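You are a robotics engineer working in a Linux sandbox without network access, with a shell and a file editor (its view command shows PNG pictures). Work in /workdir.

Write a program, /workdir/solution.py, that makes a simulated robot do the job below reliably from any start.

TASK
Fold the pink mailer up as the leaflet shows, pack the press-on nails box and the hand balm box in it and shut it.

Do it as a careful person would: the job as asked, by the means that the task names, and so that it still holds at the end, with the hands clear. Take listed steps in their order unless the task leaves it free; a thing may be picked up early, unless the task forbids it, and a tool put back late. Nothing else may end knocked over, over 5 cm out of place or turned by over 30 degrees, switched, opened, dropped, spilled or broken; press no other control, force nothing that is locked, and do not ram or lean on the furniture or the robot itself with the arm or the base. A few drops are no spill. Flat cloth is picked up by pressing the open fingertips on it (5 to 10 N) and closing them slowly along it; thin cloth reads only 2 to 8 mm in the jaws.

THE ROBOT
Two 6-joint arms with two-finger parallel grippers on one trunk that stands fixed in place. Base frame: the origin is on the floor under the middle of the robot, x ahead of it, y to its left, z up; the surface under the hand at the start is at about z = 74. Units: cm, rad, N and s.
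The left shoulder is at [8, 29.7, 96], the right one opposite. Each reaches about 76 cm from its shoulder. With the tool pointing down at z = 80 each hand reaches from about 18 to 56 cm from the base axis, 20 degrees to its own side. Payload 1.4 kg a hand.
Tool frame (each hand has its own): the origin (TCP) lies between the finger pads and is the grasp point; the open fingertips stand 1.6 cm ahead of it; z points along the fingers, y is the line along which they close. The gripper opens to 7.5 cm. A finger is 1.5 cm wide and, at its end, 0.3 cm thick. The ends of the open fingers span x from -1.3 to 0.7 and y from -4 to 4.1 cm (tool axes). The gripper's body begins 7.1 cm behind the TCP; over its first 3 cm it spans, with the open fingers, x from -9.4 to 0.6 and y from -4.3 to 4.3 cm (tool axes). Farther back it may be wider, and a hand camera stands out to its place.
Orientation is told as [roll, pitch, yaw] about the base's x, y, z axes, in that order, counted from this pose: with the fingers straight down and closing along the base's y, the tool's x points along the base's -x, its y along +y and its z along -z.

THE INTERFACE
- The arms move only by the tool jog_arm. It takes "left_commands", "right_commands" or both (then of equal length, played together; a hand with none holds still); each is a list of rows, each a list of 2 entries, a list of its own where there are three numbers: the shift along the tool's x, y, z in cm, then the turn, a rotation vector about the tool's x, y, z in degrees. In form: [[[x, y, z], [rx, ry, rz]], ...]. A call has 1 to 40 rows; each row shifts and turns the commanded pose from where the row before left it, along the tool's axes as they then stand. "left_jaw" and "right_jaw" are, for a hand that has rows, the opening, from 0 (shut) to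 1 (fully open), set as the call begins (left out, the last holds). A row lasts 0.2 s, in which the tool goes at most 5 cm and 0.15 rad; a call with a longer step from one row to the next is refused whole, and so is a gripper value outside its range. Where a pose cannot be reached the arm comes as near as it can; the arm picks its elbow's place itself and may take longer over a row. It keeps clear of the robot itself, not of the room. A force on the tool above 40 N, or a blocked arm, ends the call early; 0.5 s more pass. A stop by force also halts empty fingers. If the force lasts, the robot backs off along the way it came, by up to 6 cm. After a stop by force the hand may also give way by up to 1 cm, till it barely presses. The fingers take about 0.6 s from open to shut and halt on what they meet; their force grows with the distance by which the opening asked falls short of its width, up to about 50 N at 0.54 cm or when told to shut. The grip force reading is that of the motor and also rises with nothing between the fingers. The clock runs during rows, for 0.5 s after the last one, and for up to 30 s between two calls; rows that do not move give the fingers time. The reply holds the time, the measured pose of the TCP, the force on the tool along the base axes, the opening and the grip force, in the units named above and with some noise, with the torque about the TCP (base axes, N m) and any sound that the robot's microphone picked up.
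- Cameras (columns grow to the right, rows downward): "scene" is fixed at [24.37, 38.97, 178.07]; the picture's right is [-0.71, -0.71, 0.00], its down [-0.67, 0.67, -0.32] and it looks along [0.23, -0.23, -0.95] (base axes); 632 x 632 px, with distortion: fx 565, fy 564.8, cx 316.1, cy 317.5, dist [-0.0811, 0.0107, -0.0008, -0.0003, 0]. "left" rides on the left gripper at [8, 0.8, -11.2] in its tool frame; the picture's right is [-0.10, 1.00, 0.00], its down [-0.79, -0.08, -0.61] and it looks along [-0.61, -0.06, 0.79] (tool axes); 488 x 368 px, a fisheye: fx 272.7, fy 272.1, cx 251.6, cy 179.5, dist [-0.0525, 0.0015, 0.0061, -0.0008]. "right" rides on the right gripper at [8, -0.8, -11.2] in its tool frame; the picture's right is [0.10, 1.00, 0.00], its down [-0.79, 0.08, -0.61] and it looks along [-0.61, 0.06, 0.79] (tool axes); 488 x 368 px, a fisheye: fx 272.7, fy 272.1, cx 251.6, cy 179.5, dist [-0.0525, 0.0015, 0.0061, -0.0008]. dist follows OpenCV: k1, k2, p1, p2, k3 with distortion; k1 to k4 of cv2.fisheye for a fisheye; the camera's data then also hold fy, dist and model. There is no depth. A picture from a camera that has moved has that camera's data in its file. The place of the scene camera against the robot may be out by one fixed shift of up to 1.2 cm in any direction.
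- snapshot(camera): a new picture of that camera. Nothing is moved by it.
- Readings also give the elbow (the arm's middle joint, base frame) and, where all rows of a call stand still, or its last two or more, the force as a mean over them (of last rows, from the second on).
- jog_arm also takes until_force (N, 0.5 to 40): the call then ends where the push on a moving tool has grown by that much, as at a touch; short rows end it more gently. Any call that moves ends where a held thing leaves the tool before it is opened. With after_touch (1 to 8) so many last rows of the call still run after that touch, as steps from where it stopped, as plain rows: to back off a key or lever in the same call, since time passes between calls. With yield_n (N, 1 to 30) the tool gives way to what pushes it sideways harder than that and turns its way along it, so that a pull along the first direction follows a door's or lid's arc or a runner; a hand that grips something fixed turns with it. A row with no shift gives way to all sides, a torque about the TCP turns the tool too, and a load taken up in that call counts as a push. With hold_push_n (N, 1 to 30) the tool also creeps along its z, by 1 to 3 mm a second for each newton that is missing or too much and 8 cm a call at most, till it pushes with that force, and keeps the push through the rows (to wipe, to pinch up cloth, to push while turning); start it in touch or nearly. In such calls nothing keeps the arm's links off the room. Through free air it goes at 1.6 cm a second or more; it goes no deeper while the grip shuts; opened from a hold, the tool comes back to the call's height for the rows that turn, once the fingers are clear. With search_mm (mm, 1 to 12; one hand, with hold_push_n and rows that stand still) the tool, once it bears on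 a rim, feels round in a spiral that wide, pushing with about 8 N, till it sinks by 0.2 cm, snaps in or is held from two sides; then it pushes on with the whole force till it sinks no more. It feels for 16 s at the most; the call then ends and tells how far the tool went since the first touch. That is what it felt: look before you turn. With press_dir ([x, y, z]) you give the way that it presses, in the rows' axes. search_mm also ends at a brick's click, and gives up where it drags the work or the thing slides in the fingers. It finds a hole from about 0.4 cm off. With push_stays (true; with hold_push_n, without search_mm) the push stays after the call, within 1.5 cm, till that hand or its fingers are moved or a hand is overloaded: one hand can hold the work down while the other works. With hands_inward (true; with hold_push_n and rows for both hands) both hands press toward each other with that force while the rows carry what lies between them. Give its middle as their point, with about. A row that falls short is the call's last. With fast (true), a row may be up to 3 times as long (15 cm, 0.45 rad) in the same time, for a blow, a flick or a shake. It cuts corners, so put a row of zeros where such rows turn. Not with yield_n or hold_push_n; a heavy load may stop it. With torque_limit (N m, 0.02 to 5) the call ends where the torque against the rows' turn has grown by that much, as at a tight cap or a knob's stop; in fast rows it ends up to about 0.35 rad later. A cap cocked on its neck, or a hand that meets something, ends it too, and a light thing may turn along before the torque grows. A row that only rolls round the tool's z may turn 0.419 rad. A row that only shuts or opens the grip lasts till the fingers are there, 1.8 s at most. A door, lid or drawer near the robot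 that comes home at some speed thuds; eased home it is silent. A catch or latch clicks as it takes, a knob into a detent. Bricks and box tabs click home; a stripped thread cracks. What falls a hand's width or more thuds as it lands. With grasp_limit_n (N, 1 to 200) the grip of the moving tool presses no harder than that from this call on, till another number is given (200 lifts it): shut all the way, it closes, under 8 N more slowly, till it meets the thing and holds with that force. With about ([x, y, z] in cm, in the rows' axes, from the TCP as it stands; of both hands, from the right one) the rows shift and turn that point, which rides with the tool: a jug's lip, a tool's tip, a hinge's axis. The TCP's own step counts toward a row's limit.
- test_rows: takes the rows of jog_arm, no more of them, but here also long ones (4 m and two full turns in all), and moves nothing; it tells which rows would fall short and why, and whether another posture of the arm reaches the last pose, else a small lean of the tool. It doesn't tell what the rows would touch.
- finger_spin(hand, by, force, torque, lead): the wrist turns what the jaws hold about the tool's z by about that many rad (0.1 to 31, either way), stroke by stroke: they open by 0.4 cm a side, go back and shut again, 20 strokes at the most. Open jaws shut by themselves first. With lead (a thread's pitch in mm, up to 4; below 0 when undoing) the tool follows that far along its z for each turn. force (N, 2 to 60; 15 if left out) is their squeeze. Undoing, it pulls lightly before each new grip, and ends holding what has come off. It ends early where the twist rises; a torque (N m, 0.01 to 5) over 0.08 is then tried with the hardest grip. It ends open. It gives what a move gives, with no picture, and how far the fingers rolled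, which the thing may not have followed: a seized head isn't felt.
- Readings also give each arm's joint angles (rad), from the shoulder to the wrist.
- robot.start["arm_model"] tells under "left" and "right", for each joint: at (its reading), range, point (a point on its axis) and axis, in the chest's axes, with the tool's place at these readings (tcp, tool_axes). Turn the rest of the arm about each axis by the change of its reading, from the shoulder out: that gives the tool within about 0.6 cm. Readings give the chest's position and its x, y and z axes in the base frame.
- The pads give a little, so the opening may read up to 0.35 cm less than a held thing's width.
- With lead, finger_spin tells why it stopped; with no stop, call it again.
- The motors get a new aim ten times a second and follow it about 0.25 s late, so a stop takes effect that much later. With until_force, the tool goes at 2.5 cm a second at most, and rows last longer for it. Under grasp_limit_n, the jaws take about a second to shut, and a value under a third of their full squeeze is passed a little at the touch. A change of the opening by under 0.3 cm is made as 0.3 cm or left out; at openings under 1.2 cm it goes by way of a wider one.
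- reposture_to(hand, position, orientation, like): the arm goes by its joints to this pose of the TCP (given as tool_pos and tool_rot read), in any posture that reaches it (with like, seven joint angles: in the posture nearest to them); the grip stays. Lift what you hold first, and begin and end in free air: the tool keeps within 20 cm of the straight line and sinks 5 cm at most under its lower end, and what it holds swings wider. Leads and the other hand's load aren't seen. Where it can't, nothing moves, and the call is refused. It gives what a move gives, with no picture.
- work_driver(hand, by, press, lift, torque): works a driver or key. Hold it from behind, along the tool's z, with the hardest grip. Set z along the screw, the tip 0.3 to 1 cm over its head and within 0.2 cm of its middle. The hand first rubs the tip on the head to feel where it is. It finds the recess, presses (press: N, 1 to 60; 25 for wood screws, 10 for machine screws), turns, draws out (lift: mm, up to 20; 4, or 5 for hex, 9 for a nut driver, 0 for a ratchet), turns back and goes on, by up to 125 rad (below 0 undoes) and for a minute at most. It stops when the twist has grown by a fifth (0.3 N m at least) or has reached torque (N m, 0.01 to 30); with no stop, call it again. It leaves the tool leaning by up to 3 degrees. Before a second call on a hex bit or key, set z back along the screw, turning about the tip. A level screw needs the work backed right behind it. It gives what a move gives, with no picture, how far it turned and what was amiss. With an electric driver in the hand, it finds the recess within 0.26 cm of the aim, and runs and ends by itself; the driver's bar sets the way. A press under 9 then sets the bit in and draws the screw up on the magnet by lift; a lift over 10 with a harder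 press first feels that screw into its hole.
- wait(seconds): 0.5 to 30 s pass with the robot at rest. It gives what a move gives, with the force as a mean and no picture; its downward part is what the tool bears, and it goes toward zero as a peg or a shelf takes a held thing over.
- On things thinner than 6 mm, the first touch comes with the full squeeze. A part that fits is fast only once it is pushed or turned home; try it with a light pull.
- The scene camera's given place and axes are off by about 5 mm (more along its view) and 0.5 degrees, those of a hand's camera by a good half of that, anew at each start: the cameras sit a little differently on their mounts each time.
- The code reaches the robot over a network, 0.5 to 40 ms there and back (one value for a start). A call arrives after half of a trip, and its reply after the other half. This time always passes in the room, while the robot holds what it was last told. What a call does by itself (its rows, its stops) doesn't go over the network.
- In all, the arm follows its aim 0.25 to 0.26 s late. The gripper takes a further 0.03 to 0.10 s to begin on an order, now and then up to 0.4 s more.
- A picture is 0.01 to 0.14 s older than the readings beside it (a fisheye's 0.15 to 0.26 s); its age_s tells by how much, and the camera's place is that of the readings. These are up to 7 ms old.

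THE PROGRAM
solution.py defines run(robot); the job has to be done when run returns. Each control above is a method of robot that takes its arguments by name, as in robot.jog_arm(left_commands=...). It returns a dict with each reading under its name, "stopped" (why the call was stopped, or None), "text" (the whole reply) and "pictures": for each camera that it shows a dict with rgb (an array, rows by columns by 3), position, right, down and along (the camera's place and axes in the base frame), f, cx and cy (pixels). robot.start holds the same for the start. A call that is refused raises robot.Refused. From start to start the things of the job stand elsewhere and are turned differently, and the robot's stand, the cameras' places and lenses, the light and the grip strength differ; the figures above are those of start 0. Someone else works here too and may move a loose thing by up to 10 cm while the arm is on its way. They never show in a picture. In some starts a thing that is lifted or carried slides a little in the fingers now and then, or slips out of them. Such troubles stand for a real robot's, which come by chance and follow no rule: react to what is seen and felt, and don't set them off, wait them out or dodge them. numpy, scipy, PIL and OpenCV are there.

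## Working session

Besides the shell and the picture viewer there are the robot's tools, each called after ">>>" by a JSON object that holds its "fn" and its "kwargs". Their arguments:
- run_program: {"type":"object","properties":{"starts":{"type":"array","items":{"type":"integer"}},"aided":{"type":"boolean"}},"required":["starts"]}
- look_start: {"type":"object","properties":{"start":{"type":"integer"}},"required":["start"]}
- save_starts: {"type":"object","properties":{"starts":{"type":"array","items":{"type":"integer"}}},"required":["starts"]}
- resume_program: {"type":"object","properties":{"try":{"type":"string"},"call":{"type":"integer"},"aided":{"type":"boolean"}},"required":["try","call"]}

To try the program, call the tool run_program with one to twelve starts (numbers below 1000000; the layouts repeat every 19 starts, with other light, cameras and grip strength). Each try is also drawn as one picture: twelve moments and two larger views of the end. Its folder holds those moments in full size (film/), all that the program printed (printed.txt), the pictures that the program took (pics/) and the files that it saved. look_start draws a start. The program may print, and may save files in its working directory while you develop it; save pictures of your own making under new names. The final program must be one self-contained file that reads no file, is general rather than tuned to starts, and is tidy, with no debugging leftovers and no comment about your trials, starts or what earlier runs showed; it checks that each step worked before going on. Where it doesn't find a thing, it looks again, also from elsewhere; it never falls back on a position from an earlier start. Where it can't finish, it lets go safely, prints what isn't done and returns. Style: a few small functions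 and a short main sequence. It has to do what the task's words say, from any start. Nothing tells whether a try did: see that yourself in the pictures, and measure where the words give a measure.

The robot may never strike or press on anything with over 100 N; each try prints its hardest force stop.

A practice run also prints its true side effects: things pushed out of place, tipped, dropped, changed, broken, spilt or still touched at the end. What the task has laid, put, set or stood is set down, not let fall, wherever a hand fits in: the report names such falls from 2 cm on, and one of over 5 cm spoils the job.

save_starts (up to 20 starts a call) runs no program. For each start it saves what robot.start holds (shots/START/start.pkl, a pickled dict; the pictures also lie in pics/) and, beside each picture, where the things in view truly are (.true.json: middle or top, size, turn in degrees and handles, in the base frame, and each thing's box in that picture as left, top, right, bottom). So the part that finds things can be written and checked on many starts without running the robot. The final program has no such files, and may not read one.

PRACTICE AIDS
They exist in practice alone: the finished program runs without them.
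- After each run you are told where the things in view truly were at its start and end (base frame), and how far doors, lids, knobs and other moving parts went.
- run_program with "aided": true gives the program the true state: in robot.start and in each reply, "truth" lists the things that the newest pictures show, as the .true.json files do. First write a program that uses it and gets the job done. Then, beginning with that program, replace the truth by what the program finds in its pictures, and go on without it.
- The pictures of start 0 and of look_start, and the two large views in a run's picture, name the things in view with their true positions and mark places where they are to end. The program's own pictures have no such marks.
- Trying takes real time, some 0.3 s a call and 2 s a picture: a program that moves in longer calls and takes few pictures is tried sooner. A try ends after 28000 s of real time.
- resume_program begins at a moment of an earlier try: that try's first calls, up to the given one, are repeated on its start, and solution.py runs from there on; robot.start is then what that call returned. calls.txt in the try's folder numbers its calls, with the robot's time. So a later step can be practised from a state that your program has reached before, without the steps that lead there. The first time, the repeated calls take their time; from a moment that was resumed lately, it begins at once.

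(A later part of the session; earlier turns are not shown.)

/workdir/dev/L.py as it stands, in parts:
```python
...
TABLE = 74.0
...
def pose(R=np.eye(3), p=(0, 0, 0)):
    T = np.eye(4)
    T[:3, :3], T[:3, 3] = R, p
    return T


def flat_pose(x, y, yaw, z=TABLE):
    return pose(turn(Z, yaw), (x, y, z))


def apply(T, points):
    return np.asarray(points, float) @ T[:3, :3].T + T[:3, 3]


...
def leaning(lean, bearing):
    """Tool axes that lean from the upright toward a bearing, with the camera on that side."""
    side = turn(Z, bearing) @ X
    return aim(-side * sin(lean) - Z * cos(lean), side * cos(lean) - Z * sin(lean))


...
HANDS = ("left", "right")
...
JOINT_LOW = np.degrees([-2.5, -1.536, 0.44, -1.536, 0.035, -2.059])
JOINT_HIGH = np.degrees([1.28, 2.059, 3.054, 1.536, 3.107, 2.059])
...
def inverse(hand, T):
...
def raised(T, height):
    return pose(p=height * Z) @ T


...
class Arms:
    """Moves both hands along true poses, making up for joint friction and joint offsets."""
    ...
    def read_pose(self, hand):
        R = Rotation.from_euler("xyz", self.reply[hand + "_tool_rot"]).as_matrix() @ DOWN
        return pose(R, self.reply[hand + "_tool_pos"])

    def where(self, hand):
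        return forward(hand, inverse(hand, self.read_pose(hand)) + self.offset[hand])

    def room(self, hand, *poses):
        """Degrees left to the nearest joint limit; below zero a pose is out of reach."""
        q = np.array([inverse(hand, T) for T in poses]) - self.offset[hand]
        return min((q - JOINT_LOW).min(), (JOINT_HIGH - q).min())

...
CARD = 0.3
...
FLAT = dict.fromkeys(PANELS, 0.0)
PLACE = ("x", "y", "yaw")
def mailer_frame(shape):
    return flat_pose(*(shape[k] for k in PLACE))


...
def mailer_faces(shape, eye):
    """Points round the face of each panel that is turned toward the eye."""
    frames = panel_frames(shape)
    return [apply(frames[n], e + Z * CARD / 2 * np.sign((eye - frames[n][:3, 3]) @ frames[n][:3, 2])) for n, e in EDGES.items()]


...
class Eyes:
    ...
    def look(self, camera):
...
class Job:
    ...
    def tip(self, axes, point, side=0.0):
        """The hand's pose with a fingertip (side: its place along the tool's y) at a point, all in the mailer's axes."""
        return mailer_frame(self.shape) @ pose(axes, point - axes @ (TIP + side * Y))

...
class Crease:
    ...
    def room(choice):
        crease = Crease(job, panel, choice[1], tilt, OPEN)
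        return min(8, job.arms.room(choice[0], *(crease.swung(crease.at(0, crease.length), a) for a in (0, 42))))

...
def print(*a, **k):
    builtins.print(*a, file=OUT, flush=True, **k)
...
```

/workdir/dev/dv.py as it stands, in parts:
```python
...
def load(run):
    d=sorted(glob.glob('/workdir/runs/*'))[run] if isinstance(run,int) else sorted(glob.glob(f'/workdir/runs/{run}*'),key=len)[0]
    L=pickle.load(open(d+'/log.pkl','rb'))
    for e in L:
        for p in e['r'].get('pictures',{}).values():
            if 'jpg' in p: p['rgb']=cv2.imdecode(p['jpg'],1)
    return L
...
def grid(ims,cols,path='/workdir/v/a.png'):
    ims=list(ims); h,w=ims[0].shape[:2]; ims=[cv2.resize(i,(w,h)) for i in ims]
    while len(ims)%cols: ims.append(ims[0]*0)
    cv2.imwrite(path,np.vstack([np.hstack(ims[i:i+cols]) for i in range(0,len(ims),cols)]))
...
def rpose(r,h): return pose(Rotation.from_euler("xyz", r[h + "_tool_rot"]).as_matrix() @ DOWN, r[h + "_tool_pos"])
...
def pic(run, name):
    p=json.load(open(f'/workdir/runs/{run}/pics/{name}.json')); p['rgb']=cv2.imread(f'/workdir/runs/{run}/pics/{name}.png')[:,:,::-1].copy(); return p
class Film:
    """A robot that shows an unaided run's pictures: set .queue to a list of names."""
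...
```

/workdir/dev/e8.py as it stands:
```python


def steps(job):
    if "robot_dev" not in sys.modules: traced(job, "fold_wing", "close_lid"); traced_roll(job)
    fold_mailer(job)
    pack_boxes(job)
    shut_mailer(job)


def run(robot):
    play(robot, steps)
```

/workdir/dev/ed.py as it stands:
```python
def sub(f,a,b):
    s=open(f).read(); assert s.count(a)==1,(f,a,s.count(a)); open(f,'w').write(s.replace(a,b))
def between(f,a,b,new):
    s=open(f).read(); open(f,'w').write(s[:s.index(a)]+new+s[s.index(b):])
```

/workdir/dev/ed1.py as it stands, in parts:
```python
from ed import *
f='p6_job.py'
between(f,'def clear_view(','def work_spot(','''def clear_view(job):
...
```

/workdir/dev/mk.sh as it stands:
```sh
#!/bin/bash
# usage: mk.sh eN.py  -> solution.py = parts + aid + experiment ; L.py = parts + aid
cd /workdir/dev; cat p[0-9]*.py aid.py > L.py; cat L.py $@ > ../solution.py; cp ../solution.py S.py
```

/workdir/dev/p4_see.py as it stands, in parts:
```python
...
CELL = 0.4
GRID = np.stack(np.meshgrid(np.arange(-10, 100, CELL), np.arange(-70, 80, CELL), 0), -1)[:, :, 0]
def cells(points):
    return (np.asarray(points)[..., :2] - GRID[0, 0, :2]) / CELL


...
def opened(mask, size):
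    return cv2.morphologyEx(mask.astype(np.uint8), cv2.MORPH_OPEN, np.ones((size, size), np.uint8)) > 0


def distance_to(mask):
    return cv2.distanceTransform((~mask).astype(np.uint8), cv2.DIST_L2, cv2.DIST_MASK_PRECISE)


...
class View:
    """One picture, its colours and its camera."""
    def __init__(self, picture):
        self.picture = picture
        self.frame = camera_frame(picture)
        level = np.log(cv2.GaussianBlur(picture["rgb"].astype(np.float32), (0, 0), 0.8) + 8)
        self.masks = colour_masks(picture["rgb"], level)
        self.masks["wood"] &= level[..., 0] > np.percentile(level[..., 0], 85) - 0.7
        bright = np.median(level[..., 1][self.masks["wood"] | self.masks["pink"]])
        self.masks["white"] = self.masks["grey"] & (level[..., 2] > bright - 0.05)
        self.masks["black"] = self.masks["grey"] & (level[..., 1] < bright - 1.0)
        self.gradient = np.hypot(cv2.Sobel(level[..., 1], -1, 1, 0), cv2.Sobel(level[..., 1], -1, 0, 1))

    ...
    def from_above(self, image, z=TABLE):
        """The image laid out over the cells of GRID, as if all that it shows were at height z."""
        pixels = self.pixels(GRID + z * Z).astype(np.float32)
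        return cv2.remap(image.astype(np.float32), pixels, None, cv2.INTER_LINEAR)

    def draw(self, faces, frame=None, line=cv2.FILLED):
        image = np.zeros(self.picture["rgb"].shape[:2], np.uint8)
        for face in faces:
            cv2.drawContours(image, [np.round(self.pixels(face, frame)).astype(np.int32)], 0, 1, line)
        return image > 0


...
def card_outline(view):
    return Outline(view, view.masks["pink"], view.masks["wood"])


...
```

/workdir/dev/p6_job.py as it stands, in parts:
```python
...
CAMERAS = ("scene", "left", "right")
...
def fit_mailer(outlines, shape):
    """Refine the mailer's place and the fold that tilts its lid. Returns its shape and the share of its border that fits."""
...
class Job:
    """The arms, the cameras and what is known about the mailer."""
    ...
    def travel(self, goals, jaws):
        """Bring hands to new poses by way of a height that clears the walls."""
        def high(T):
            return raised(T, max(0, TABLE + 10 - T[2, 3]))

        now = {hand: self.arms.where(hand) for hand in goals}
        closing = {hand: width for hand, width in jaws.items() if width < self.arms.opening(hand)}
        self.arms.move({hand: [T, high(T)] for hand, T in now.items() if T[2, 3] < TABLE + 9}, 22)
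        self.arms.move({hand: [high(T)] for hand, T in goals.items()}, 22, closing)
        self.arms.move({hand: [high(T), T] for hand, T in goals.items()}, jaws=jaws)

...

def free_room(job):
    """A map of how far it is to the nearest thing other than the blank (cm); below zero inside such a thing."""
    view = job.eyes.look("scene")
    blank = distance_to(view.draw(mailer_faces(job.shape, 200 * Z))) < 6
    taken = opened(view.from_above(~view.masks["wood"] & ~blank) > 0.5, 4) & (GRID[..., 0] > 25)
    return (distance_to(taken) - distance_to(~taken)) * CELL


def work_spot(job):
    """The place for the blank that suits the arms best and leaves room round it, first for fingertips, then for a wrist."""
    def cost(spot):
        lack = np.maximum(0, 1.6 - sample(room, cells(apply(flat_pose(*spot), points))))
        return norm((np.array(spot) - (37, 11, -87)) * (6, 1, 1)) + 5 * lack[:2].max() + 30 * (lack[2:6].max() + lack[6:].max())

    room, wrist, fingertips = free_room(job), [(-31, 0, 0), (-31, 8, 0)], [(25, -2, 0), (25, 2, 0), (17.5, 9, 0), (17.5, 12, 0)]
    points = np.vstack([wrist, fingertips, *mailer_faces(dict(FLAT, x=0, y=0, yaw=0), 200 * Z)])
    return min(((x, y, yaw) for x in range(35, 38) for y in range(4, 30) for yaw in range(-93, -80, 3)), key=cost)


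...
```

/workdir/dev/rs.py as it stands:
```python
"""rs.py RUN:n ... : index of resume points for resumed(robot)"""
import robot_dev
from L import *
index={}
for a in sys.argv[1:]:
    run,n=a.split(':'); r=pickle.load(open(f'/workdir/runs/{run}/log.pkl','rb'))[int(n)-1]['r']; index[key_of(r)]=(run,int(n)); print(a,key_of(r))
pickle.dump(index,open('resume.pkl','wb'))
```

View /workdir/v/a.png

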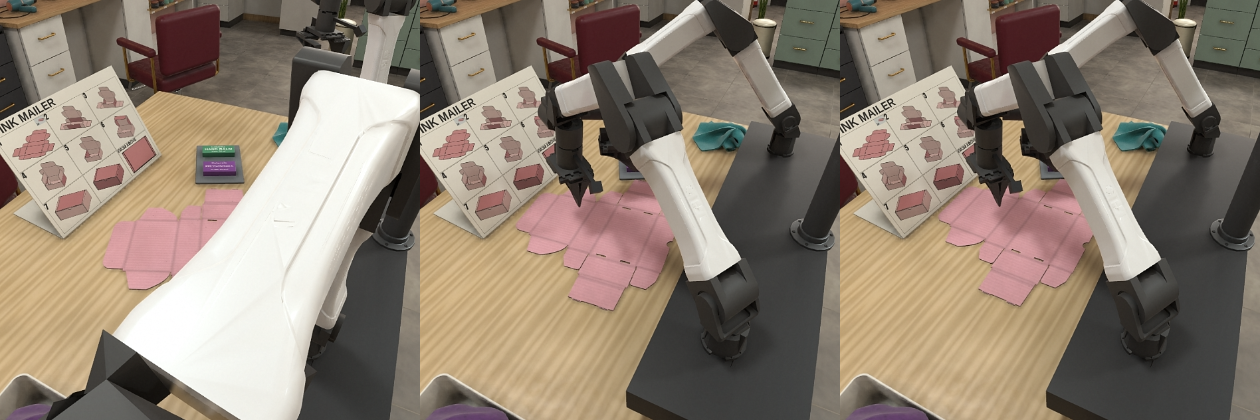

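```bash
cd /workdir/dev; python3 - <<'E'
from ed import *
between('p6_job.py','def free_room(','def work_spot(','''def free_room(job):
    """A map of how far it is to the nearest thing other than the blank and the arms (cm); below zero inside one."""
    now, before = job.eyes.look("scene"), View(job.arms.robot.start["pictures"]["scene"])
    blank = distance_to(now.draw(mailer_faces(job.shape, 200 * Z))) < 6
    still = np.abs(now.level - before.level).max(2) < 0.35
    taken = opened(now.from_above(still & ~now.masks["wood"] & ~before.masks["wood"] & ~blank) > 0.5, 4) & (GRID[..., 0] > 25)
    return (distance_to(taken) - distance_to(~taken)) * CELL


''')
sub('p4_see.py','        level = np.log(cv2.GaussianBlur(picture','        self.level = level = np.log(cv2.GaussianBlur(picture')
E
./mk.sh e8.py; cat > q3.py <<'E'
from dv import *
from multiprocessing import Pool
cv2.setNumThreads(1)
def one(run):
    n=int(run.split('start')[1]); f=Film(run,n%19); job=Job(f); f.start=dict(f.start,pictures={'scene':pic(run,'000_scene')})
    T={t['name']:t for c in CAMERAS for t in json.load(open(f'/workdir/shots/{n%19}/pics/000_{c}.true.json'))['things']}; m=T['pink mailer']
    job.shape=fit_mailer([card_outline(View(pic(run,'003_scene')))],dict(job.shape,x=m['centre'][0],y=m['centre'][1],yaw=m['yaw']))[0]
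    f.queue=['003_scene']*2; spot=work_spot(job); room=free_room(job)
    err=flat_pose(*m['centre'][:2],m['yaw'])@inv(mailer_frame(job.shape))
    a,b=T['press-on nails box'],T['hand balm box']; B=flat_pose(*(np.add(a['centre'],b['centre'])/2)[:2],a['yaw'])
    pts=np.vstack([[(25, -2, 0), (25, 2, 0), (17.5, 9, 0), (17.5, 12, 0)],*mailer_faces(dict(FLAT,x=0,y=0,yaw=0),200*Z)])
    d=np.abs(apply(inv(B)@err@flat_pose(*spot),pts)[:,:2])-(7,10); d=norm(np.maximum(d,0),axis=1)+np.minimum(d.max(1),0)
    v=View(pic(run,'003_scene')); top=np.stack([v.from_above(v.picture['rgb'][...,k]) for k in (2,1,0)],-1).astype(np.uint8); top[room<0]=(0,0,255)
    for p in cells(apply(flat_pose(*spot),pts)).astype(int): top[p[1],p[0]]=(255,0,0)
    return n%19,run,f"{run[1:3]}/{n}={spot[0]},{spot[1]},{spot[2]}:{d[:4].min():.1f}/{d[4:].min():.1f}",top[90:340,50:230]
R=sorted(Pool(4).map(one,[d.split('/')[-3] for g in ('072','076','081','082') for d in glob.glob(f'/workdir/runs/{g}*/pics/003_scene.png')]),key=lambda r:r[:2])
for k in range(19): print(k,' '.join(r[2] for r in R if r[0]==k))
grid([r[3] for r in R if r[1][:3] in ('081','082')],7)
E
python3 q3.py
```

```text
0 72/0=37,17,-84:1.6/2.4
1 76/96=37,11,-87:11.3/11.1
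2 72/2=37,18,-93:1.9/1.4
3 76/98=36,20,-93:2.2/2.1
4 72/4=37,11,-87:9.4/12.1
5 72/5=37,11,-87:5.8/4.7 76/100=37,11,-87:6.8/6.7
6 72/6=37,11,-87:1.8/3.2
7 81/50015=37,11,-87:5.0/8.1 82/50015=37,11,-87:5.0/8.1
8 76/103=37,11,-87:7.2/10.1
9 72/9=37,16,-90:1.8/3.8
10 76/105=36,23,-81:0.0/3.6 81/124=36,15,-84:-3.9/-3.8 81/257=37,26,-84:1.8/5.3 81/48=36,26,-87:3.6/7.0 82/105=36,23,-81:0.0/3.6 82/124=36,23,-87:0.3/3.7 82/257=36,23,-93:1.9/2.0 82/48=36,25,-84:2.4/6.0
11 72/11=37,13,-87:2.6/4.6 81/201=36,11,-87:1.3/3.4 82/201=36,11,-87:1.5/3.6
12 76/107=37,13,-87:2.2/3.3
13 81/70=37,11,-87:-1.9/-3.0 82/70=37,13,-87:-0.7/-1.3
14 76/109=37,11,-87:3.0/3.7
15 76/110=37,14,-87:1.6/4.9
16 76/111=37,11,-87:5.8/7.5 82/111=37,11,-87:5.8/7.5
17 76/112=37,11,-87:13.9/14.9
18 72/18=37,15,-90:1.6/1.9
```

View /workdir/v/a.png

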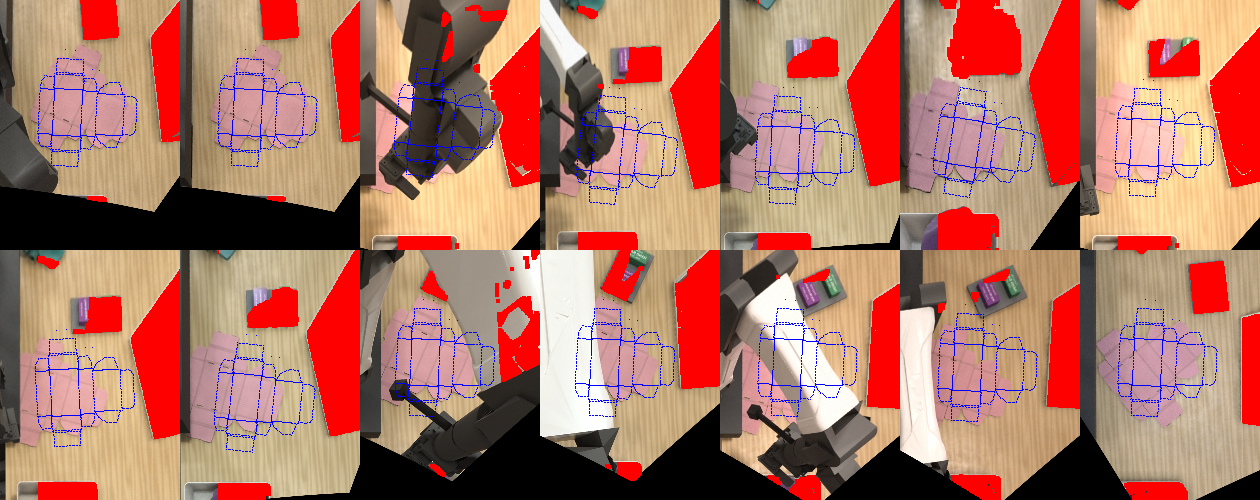

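```bash
cd /workdir/dev; python3 - <<'E'
from ed import *
between('p6_job.py','def free_room(','def work_spot(','''def free_room(job):
    """A map of how far it is to the nearest thing other than the blank (cm); below zero inside one.
    The first picture shows the table where the arms hide it now."""
    view, first = job.eyes.look("scene"), View(job.arms.robot.start["pictures"]["scene"])
    bare = view.masks["wood"] | first.masks["wood"] | (distance_to(view.draw(mailer_faces(job.shape, 200 * Z))) < 6)
    taken = opened(view.from_above(~bare) > 0.5, 4) & (GRID[..., 0] > 28)
    return (distance_to(taken) - distance_to(~taken)) * CELL


''')
sub('p4_see.py','self.level = level =','level =')
E
./mk.sh e8.py; python3 q3.py
```

```text
0 72/0=37,17,-84:1.6/2.4
1 76/96=37,11,-87:11.3/11.1
2 72/2=37,18,-93:1.9/1.4
3 76/98=36,20,-93:2.2/2.1
4 72/4=37,11,-87:9.4/12.1
5 72/5=37,11,-87:5.8/4.7 76/100=37,11,-87:6.8/6.7
6 72/6=37,11,-87:1.8/3.2
7 81/50015=37,11,-87:5.0/8.1 82/50015=37,11,-87:5.0/8.1
8 76/103=37,11,-87:7.2/10.1
9 72/9=37,16,-90:1.8/3.8
10 76/105=36,23,-81:0.0/3.6 81/124=36,23,-90:0.1/3.7 81/257=37,26,-84:1.8/5.3 81/48=36,26,-87:3.6/7.0 82/105=36,23,-81:0.0/3.6 82/124=36,23,-87:0.3/3.7 82/257=36,23,-93:1.9/2.0 82/48=36,25,-84:2.4/6.0
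11 72/11=37,13,-87:2.6/4.6 81/201=36,11,-87:1.3/3.4 82/201=36,11,-87:1.5/3.6
12 76/107=37,13,-87:2.2/3.3
13 81/70=37,27,-93:9.0/11.4 82/70=37,16,-90:1.7/1.0
14 76/109=37,11,-87:3.0/3.7
15 76/110=37,14,-87:1.6/4.9
16 76/111=37,11,-87:5.8/7.5 82/111=37,11,-87:5.8/7.5
17 76/112=37,11,-87:13.9/14.9
18 72/18=37,15,-90:1.6/1.9
```

View /workdir/v/a.png

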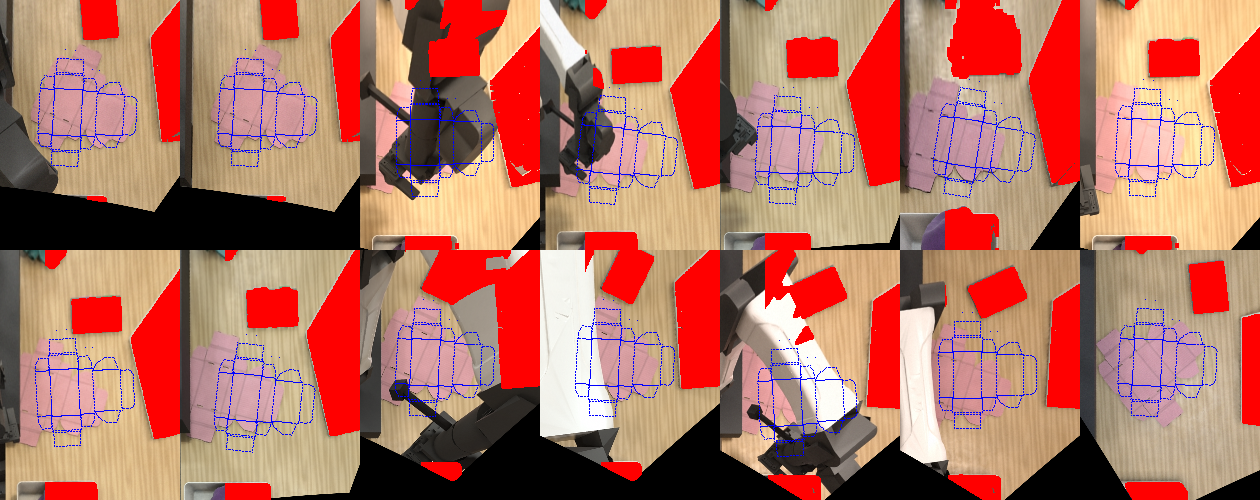

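```bash
cd /workdir/dev; cat > q9.py <<'E'
from dv import *
L=load('082_start50015')
for i in range(389,424):
    e=L[i]; r=e['r']; t=[(t['centre'],t['yaw'],t['tilt']) for t in r.get('truth') or [] if t['name']=='hand balm box']
    if e['name']!='snapshot' or i in (392,): print(i+1,e['tag'][-22:],r.get('right_tool_pos'),r.get('right_gripper_width'),r.get('right_finger_force'),t)
L=load('082_start48')
for i in (205,237): e=L[i]; print(i+1,e['tag'],e['r']['left_tool_pos'],e['r']['right_tool_pos'],[round(float(e['extra'][0]['shape'][k]),1) for k in PLACE],e['extra'][0]['spot'],inverse('left',rpose(e['r'],'left')).round())
E
python3 q9.py; grep -n -i "sound" ../runs/082_start50015/out.txt
```

```text
390 pack>find_box>travel [44.06, -31.97, 84.42] 7.5 0.1 [([48.3, -33.3, 75.6], 175.0, 0)]
391 pack>find_box>wait [44.06, -31.97, 84.42] 7.5 0.1 [([48.3, -33.3, 75.6], 175.0, 0)]
393 pack>bring_box>wrapped [47.71, -33.52, 76.22] 7.5 0.1 [([48.3, -33.3, 75.6], 175.0, 0)]
394 pack>bring_box>wrapped [47.72, -33.53, 76.15] 3.95 7.6 [([48.2, -33.7, 75.7], 175.0, 0)]
395 pack>bring_box>wrapped [43.9, -29.69, 84.98] 2.02 0.1 [([46.9, -33.5, 75.6], 174.0, 0)]
396 pack>bring_box>wrapped [32.05, -9.33, 84.19] 0.0 5.6 [([46.9, -33.5, 75.6], 174.0, 0)]
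399 pack>bring_box>wrapped [31.99, -9.19, 84.2] 7.48 0.0 [([46.9, -33.5, 75.6], 174.0, 0)]
404 pack>travel>wrapped [28.73, -10.12, 86.35] 7.48 0.1 [([46.9, -33.5, 75.6], 174.0, 0)]
405 pack>travel>wrapped [28.73, -10.12, 86.35] 7.48 0.0 [([46.9, -33.5, 75.6], 174.0, 0)]
407 pack>find_box>travel [42.53, -31.83, 84.28] 7.48 0.0 [([46.9, -33.5, 75.6], 174.0, 0)]
408 pack>find_box>travel [42.54, -31.83, 84.29] 7.48 0.0 [([46.9, -33.5, 75.6], 174.0, 0)]
409 pack>find_box>wait [42.54, -31.83, 84.29] 7.48 0.0 [([46.9, -33.5, 75.6], 174.0, 0)]
411 pack>bring_box>wrapped [46.23, -33.44, 76.21] 7.48 0.0 [([46.9, -33.5, 75.6], 174.0, 0)]
412 pack>bring_box>wrapped [46.23, -33.43, 76.14] 3.96 4.8 [([46.9, -33.6, 75.7], 174.0, 0)]
413 pack>bring_box>wrapped [32.17, -10.24, 84.33] 3.96 4.7 [([32.4, -8.9, 83.6], -90.0, 1)]
416 pack>bring_box>wrapped [32.01, 12.7, 84.2] 3.96 5.0 [([32.1, 14.3, 83.3], -89.0, 0)]
417 pack>bring_box>wrapped [33.91, 12.63, 77.66] 3.98 5.0 [([33.8, 14.2, 76.8], -89.0, 0)]
418 pack>bring_box>release [33.89, 12.71, 77.81] 3.96 5.2 [([33.8, 14.3, 76.9], -89.0, 0)]
419 pack>bring_box>release [33.88, 12.7, 77.78] 4.56 0.1 [([33.8, 14.3, 76.8], -89.0, 0)]
420 pack>bring_box>wrapped [31.82, 12.75, 84.99] 4.56 0.1 [([33.8, 14.3, 76.8], -89.0, 0)]
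421 pack>bring_box>wrapped [31.78, 12.72, 85.17] 7.46 0.1 [([33.8, 14.3, 76.8], -89.0, 0)]
206 raise_back>inspect>travel [39.98, 35.39, 84.02] [37.18, 20.01, 77.26] [37.4, 25.8, -81.9] (36, 25, -84) [ -9.  15. 121.  24.  92.   3.]
238 fold_side>carry>back_stands [32.27, 36.57, 84.89] [38.52, 15.07, 76.88] [36.0, 23.1, -73.0] (36, 25, -84) [-20. -19. 165. -14.  76. -14.]
17:   SOUND at call 288 heard: click, click
21:   SOUND at call 337 heard: click, click
```

```bash
cd /workdir/dev; python3 - <<'E'
from ed import *
f='p6_job.py'
between(f,'        def high(T):','        now = {hand','''        def high(hand, T):
            rise = max(0, TABLE + 10 - T[2, 3])
            return raised(T, rise) if self.arms.room(hand, raised(T, rise)) > 0 else T @ pose(p=rise / T[2, 2] * Z)

''')
s=open(f).read(); print(s.count('high(T)')); open(f,'w').write(s.replace('high(T)','high(hand, T)'))
sub(f,'for y in range(4, 30)','for y in range(4, 25)')
E
./mk.sh e8.py; grep -n "argv" chk.py dry.py | cut -c1-200; python3 chk.py | grep -E "plate|J[0-9]|hands|table|time|Error" | cut -c1-120; cat > q9.py <<'E'
from dv import *
L=load('082_start48'); a=Arms.__new__(Arms)
for i in (204,205):
    vars(a).update(L[i]['arms']); a.reply=L[i]['r']; T=a.where('right'); r=TABLE+10-T[2,3]
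    print(T[:3,3],a.room('right',T),a.room('right',raised(T,r)),a.room('right',T@pose(p=r/T[2,2]*Z)),inverse('right',T).round())
E
python3 q9.py
```

```text
3
chk.py:2:job=check(S.steps, "v" in sys.argv, **getattr(S,"FOLDS",{}))
chk.py:3:n=[int(a) for a in sys.argv[1:] if a.isdigit()]
#274 stands:2>inspect:1>travel:8(1) hands=1.5a
#298 fold_front_ear:2>swing_flap:12>travel:9(1) lJ6=9.2b
#300 fold_front_ear:2>swing_flap:12>travel:10(1) lJ6=9.2b
#504 fold_back_ear:5>fold_over:11(2) hands=2.1b
#1187 fold_wing:3>swing_flap:12>travel:9(1) lJ6=8.9a
#1189 fold_wing:3>swing_flap:12>travel:10(1) lJ6=8.9a
time 532
[37.58 20.5  75.62] -10.46242455804269 -10.955891216003385 20.42773706104382 [ 55.  86.  14.  57.  70. -39.]
[37.16 20.08 77.05] -7.462335731992027 -10.955891216003385 15.497439709545041 [ 55.  83.  17.  58.  70. -39.]
```

```bash
cd /workdir/dev; cat > q9.py <<'E'
from dv import *
a=Arms.__new__(Arms)
for n in (48,105,124,257):
    L=load(f'082_start{n}'); out={}
    for e in L:
        if 'left_tool_pos' not in e['r']: continue
        vars(a).update(e['arms']); a.reply=e['r']
        for h in HANDS:
            r=a.room(h,a.where(h)); q=inverse(h,a.read_pose(h)); j=np.minimum(q-JOINT_LOW,JOINT_HIGH-q).argmin()+1
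            k=e['tag'].split('>')[0]+f' {h[0]}J{j}'
            if r<(14 if j==3 else 3): out[k]=min(out.get(k,99),round(r))
    print(n,L[30]['extra'][0]['spot'],out)
job=Job.__new__(Job); a.offset={h:np.zeros(6) for h in HANDS}
for place in ((37.4,25.8,-82),(37.4,24,-85),(37.4,21,-90),(37.4,18,-84)):
    job.shape=dict(zip(PLACE,place)); print(place,[round(a.room('right',job.tip(leaning(30,b),(4.3,0,CARD)))) for b in (0,-10,-20,-30)],[round(a.room('right',job.tip(leaning(37,b),(7.7,5,CARD)))) for b in (0,-10,-20)])
E
python3 q9.py; grep -n "def check" -A12 dry.py | cut -c1-220
```

```text
48 (36, 25, -84) {'fold_front rJ3': -5, 'fold_back_ear rJ3': -10, 'raise_back rJ3': -10, 'raise_back lJ3': 6, 'fold_side lJ3': 6, 'close_lid lJ3': 12}
105 (36, 24, -93) {'fold_back_ear rJ3': -4, 'raise_back lJ3': 14, 'fold_side lJ3': 14}
124 (36, 23, -87) {'fold_back_ear rJ3': -5, 'raise_back lJ3': 5, 'fold_side lJ3': 5, 'close_lid lJ3': 13}
257 (36, 23, -93) {'raise_back lJ3': 10, 'fold_side lJ3': 10, 'close_lid lJ3': 11}
(37.4, 25.8, -82) [-11, 2, 11, 15] [-11, 15, 24]
(37.4, 24, -85) [15, 18, 18, 17] [22, 26, 25]
(37.4, 21, -90) [20, 19, 19, 18] [29, 27, 26]
(37.4, 18, -84) [23, 22, 22, 21] [32, 31, 30]
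127:def check(program, verbose=False, spots=getattr(S, "SPOTS", "abcd"), **folds):
128-    real, loud = S.pushing, S.print; S.print = lambda *a, **k: None
129-    for name in spots:
130-        for nominal in (False, True):
131-            S.JOINT_LAG = LAG * (not nominal)
132-            S.pushing = (lambda h, T, *a: T) if nominal else lambda h, T, *a: (P := real(h, T, *a), UNPUSH.update({P.round(3).tobytes(): T}))[0]
133-            job = dry(ALL[name], verbose, **folds); job.arms.robot.nominal, job.arms.robot.name = nominal, name; job.arms.robot.save = lambda: 0
134-            program(job)
135-    S.pushing, S.print = real, loud
136-    for (where, k), rec in REPORT.items():
137-        if len(rec) > 1: print(f"#{rec.pop('#')} {where}({k})", " ".join(f"{key}={v[0]}{v[1]}" for key, v in rec.items()))
138-    print("time", round(job.arms.robot.t)); REPORT.clear()
139-    return job
```

```bash
cd /workdir/dev; mkdir -p old/v83; cp p[0-9]*.py old/v83/; cat p[0-9]*.py > ../solution.py; python3 -m pyflakes ../solution.py 2>&1 | head; python3 -c "import sys; sys.path.insert(0,'..'); import solution"
```

```text
python3.13: No module named pyflakes
```

>>> {"fn": "run_program", "kwargs": {"starts": [380,382,384,386,387,389,391,393,398,390,383,395]}}

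```text
start 380: the program ran to its end; ended at 669 s after 513 calls; force stops 0; side effects: none; picture: runs/083_start380/film.png
truly, at the start (base frame, cm): pink mailer middle [34.7, 26.0, 74.1], turned -59.0 degrees; press-on nails box middle [57.0, -14.2, 75.6], turned 16.0 degrees; pink mailer inside top [35.0, 26.2, 74.3], turned -59.0 degrees; hand balm box middle [54.5, -5.2, 75.6], turned 16.0 degrees; guest towel middle [28.6, -39.0, 76.1], its own corners [[24.2, -34.2, 74.3], [30.2, -40.5, 74.6], [36.5, -49.0, 74.6], [33.8, -28.4, 74.5]], 35% lying open; pink mailer front wall middle [27.3, 21.7, 74.1], turned to 0.0 degrees (shut 90.0, open 0.0); pink mailer left front ear middle [21.6, 31.6, 74.1], turned to -0.0 degrees (shut 90.0, open 0.0); pink mailer left outer wall middle [28.4, 36.6, 74.1], turned to -0.0 degrees (shut 90.0, open 0.0); pink mailer left wall top middle [26.8, 39.3, 74.1], turned to 0.0 degrees (shut 90.0, open 0.0); pink mailer back wall middle [42.1, 30.4, 74.1], turned to -0.0 degrees (shut 90.0, open 0.0); pink mailer right front ear middle [33.3, 11.8, 74.1], turned to -0.0 degrees (shut 90.0, open 0.0); pink mailer left back ear middle [36.1, 40.2, 74.1], turned to 0.0 degrees (shut 90.0, open 0.0); pink mailer right outer wall middle [40.9, 15.5, 74.1], turned to -0.0 degrees (shut 90.0, open 0.0); pink mailer left inner wall middle [25.2, 42.1, 74.1], turned to 0.0 degrees (shut 90.0, open 0.0); pink mailer right wall top middle [42.6, 12.7, 74.1], turned to 0.0 degrees (shut 90.0, open 0.0); pink mailer right back ear middle [47.8, 20.4, 74.1], turned to 0.0 degrees (shut 90.0, open 0.0)
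truly, at the end (base frame, cm): pink mailer left wall top middle [35.2, 23.4, 80.0], turned to 82.3 degrees (shut 90.0, open 0.0); pink mailer right wall top middle [36.4, 5.4, 80.0], turned to 81.3 degrees (shut 90.0, open 0.0); pink mailer left outer wall middle [35.2, 23.8, 77.1], turned to 89.6 degrees (shut 90.0, open 0.0); pink mailer right outer wall middle [36.5, 5.1, 77.1], turned to 89.6 degrees (shut 90.0, open 0.0); pink mailer left inner wall middle [35.2, 23.1, 77.2], turned to 97.0 degrees (shut 90.0, open 0.0); pink mailer right inner wall middle [36.4, 5.8, 77.2], turned to 97.9 degrees (shut 90.0, open 0.0); pink mailer lid middle [35.9, 14.4, 79.7], turned to 91.3 degrees (shut 90.0, open 0.0); pink mailer front wall middle [30.2, 14.0, 77.0], turned to 89.3 degrees (shut 90.0, open 0.0); order board middle [55.7, -10.7, 74.4], turned 20.0 degrees; guest towel middle [28.6, -39.0, 76.1], its own corners [[24.2, -34.2, 74.3], [30.2, -40.5, 74.6], [36.5, -49.0, 74.6], [33.8, -28.4, 74.5]], 35% lying open; staff t-shirt middle [35.6, 73.8, 79.0], its own corners (two of the hem, then the upper outer ends) [[39.9, 83.8, 74.6], [38.1, 80.5, 74.5], [31.6, 83.5, 77.5], [33.1, 83.5, 74.8]], the middle of its top edge [33.4, 68.0, 82.2], 12% lying open; wash tub middle [35.0, 73.5, 78.0], turned 0.0 degrees
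truly, parts that move: pink mailer front wall turns from 90 (shut) to 0 (open) degrees: 0 at the start, 0 to 160.8 on the way, 89.3 at the end; pink mailer left front ear turns from 90 (shut) to 0 (open) degrees: -0 at the start, -77.6 to 172 on the way, 89.5 at the end; pink mailer left outer wall turns from 90 (shut) to 0 (open) degrees: -0 at the start, -0.1 to 90.8 on the way, 89.6 at the end; pink mailer left wall top turns from 90 (shut) to 0 (open) degrees: 0 at the start, 0 to 98.2 on the way, 82.3 at the end; pink mailer back wall turns from 90 (shut) to 0 (open) degrees: -0 at the start, -0 to 91.3 on the way, 91.1 at the end; pink mailer right front ear turns from 90 (shut) to 0 (open) degrees: -0 at the start, -77.6 to 172 on the way, 89.5 at the end; pink mailer left back ear turns from 90 (shut) to 0 (open) degrees: 0 at the start, 0 to 172 on the way, 89.5 at the end; pink mailer right outer wall turns from 90 (shut) to 0 (open) degrees: -0 at the start, -0.1 to 90.9 on the way, 89.6 at the end
The mailer is folded, packed and shut.

start 382: the program ran to its end; ended at 665 s after 510 calls; force stops 0; side effects: none; picture: runs/083_start382/film.png
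truly, at the start (base frame, cm): pink mailer middle [41.9, 27.5, 74.1], turned -104.0 degrees; press-on nails box middle [47.8, -6.7, 75.6], turned 169.0 degrees; pink mailer inside top [42.2, 27.4, 74.3], turned -104.0 degrees; hand balm box middle [46.1, -15.8, 75.6], turned 169.0 degrees; guest towel middle [33.6, -34.0, 76.1], its own corners [[29.2, -29.2, 74.3], [35.2, -35.5, 74.6], [41.5, -44.0, 74.6], [38.8, -23.4, 74.5]], 35% lying open; pink mailer front wall middle [33.6, 29.5, 74.1], turned to 0.0 degrees (shut 90.0, open 0.0); pink mailer right front ear middle [31.0, 18.3, 74.1], turned to -0.0 degrees (shut 90.0, open 0.0); pink mailer right outer wall middle [39.0, 15.6, 74.1], turned to -0.0 degrees (shut 90.0, open 0.0); pink mailer right wall top middle [38.2, 12.4, 74.1], turned to 0.0 degrees (shut 90.0, open 0.0); pink mailer right inner wall middle [37.5, 9.3, 74.1], turned to 0.0 degrees (shut 90.0, open 0.0); pink mailer back wall middle [50.2, 25.5, 74.1], turned to -0.0 degrees (shut 90.0, open 0.0); pink mailer right back ear middle [47.4, 14.3, 74.1], turned to 0.0 degrees (shut 90.0, open 0.0); pink mailer left front ear middle [36.4, 40.6, 74.1], turned to -0.0 degrees (shut 90.0, open 0.0); pink mailer left outer wall middle [44.7, 39.4, 74.1], turned to -0.0 degrees (shut 90.0, open 0.0); pink mailer left wall top middle [45.5, 42.5, 74.1], turned to 0.0 degrees (shut 90.0, open 0.0); pink mailer left back ear middle [52.7, 36.7, 74.1], turned to 0.0 degrees (shut 90.0, open 0.0)
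truly, at the end (base frame, cm): pink mailer middle [36.1, 14.4, 74.1], turned -87.0 degrees; pink mailer left wall top middle [35.6, 23.4, 80.0], turned to 82.6 degrees (shut 90.0, open 0.0); pink mailer right wall top middle [36.6, 5.4, 80.0], turned to 81.6 degrees (shut 90.0, open 0.0); pink mailer left outer wall middle [35.6, 23.8, 77.1], turned to 89.6 degrees (shut 90.0, open 0.0); pink mailer right outer wall middle [36.6, 5.1, 77.1], turned to 89.6 degrees (shut 90.0, open 0.0); pink mailer left inner wall middle [35.6, 23.1, 77.2], turned to 96.6 degrees (shut 90.0, open 0.0); pink mailer right inner wall middle [36.6, 5.8, 77.2], turned to 97.6 degrees (shut 90.0, open 0.0); pink mailer front wall middle [30.4, 14.1, 77.0], turned to 89.3 degrees (shut 90.0, open 0.0); pink mailer lid middle [36.1, 14.4, 79.7], turned to 91.3 degrees (shut 90.0, open 0.0); pink mailer tuck flap middle [30.7, 14.1, 76.9], turned to 88.2 degrees (shut 90.0, open 0.0); order board middle [47.0, -11.1, 74.4], turned 169.0 degrees; pink mailer back wall middle [41.7, 14.7, 77.1], turned to 91.1 degrees (shut 90.0, open 0.0); guest towel middle [33.6, -34.0, 76.1], its own corners [[29.2, -29.2, 74.3], [35.2, -35.5, 74.6], [41.5, -44.0, 74.6], [38.8, -23.4, 74.5]], 35% lying open
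truly, parts that move: pink mailer front wall turns from 90 (shut) to 0 (open) degrees: 0 at the start, 0 to 160.6 on the way, 89.3 at the end; pink mailer right front ear turns from 90 (shut) to 0 (open) degrees: -0 at the start, -77 to 172 on the way, 89.5 at the end; pink mailer right outer wall turns from 90 (shut) to 0 (open) degrees: -0 at the start, -0.1 to 90.7 on the way, 89.6 at the end; pink mailer right wall top turns from 90 (shut) to 0 (open) degrees: 0 at the start, -0.2 to 98.7 on the way, 81.6 at the end; pink mailer right inner wall turns from 90 (shut) to 0 (open) degrees: 0 at the start, 0 to 106.7 on the way, 97.6 at the end; pink mailer back wall turns from 90 (shut) to 0 (open) degrees: -0 at the start, -0 to 91.3 on the way, 91.1 at the end; pink mailer right back ear turns from 90 (shut) to 0 (open) degrees: 0 at the start, 0 to 172 on the way, 89.5 at the end; pink mailer left front ear turns from 90 (shut) to 0 (open) degrees: -0 at the start, -77 to 172 on the way, 89.5 at the end
The mailer is folded, packed and shut.

start 384: the program ran to its end; ended at 667 s after 517 calls; force stops 1, the hardest at 40 N; side effects: none; picture: runs/083_start384/film.png
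truly, at the start (base frame, cm): pink mailer middle [41.3, 6.8, 74.1], turned -120.0 degrees; press-on nails box middle [57.3, -21.1, 75.6], turned -113.0 degrees; pink mailer inside top [41.7, 6.6, 74.3], turned -120.0 degrees; hand balm box middle [65.9, -24.7, 75.6], turned -113.0 degrees; pink mailer front wall middle [33.9, 11.1, 74.1], turned to 0.0 degrees (shut 90.0, open 0.0); guest towel middle [33.6, -49.0, 76.1], its own corners [[29.2, -44.2, 74.3], [35.2, -50.5, 74.6], [41.5, -59.0, 74.6], [38.8, -38.4, 74.5]], 35% lying open; pink mailer left front ear middle [39.8, 21.0, 74.1], turned to -0.0 degrees (shut 90.0, open 0.0); pink mailer right front ear middle [28.3, 1.1, 74.1], turned to -0.0 degrees (shut 90.0, open 0.0); pink mailer left outer wall middle [47.5, 17.4, 74.1], turned to -0.0 degrees (shut 90.0, open 0.0); pink mailer right outer wall middle [35.2, -3.8, 74.1], turned to -0.0 degrees (shut 90.0, open 0.0); pink mailer left wall top middle [49.1, 20.2, 74.1], turned to 0.0 degrees (shut 90.0, open 0.0); pink mailer right wall top middle [33.5, -6.6, 74.1], turned to 0.0 degrees (shut 90.0, open 0.0); pink mailer back wall middle [48.7, 2.5, 74.1], turned to -0.0 degrees (shut 90.0, open 0.0); pink mailer left inner wall middle [50.7, 23.0, 74.1], turned to 0.0 degrees (shut 90.0, open 0.0); pink mailer right inner wall middle [31.9, -9.3, 74.1], turned to 0.0 degrees (shut 90.0, open 0.0); pink mailer left back ear middle [54.4, 12.5, 74.1], turned to 0.0 degrees (shut 90.0, open 0.0)
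truly, at the end (base frame, cm): pink mailer right wall top middle [38.1, 5.5, 80.0], turned to 80.9 degrees (shut 90.0, open 0.0); pink mailer left wall top middle [37.3, 23.5, 80.0], turned to 81.9 degrees (shut 90.0, open 0.0); pink mailer right outer wall middle [38.1, 5.2, 77.1], turned to 89.6 degrees (shut 90.0, open 0.0); pink mailer left outer wall middle [37.3, 23.9, 77.1], turned to 89.6 degrees (shut 90.0, open 0.0); pink mailer right inner wall middle [38.1, 5.9, 77.2], turned to 98.3 degrees (shut 90.0, open 0.0); pink mailer right lid wing middle [38.1, 6.7, 77.6], turned to 99.4 degrees (shut 90.0, open 0.0); pink mailer left inner wall middle [37.3, 23.1, 77.2], turned to 97.4 degrees (shut 90.0, open 0.0); pink mailer lid middle [37.7, 14.5, 79.7], turned to 91.2 degrees (shut 90.0, open 0.0); pink mailer front wall middle [32.0, 14.2, 77.0], turned to 89.2 degrees (shut 90.0, open 0.0); pink mailer tuck flap middle [32.3, 14.3, 76.9], turned to 88.3 degrees (shut 90.0, open 0.0); pink mailer back wall middle [43.3, 14.8, 77.1], turned to 91.2 degrees (shut 90.0, open 0.0); staff t-shirt middle [40.6, 63.8, 79.0], its own corners (two of the hem, then the upper outer ends) [[44.9, 73.8, 74.6], [43.1, 70.5, 74.5], [36.6, 73.5, 77.5], [38.1, 73.5, 74.8]], the middle of its top edge [38.4, 58.0, 82.2], 12% lying open; wash tub middle [40.0, 63.5, 78.0], turned 0.0 degrees; order board middle [61.4, -22.8, 74.4], turned -113.0 degrees
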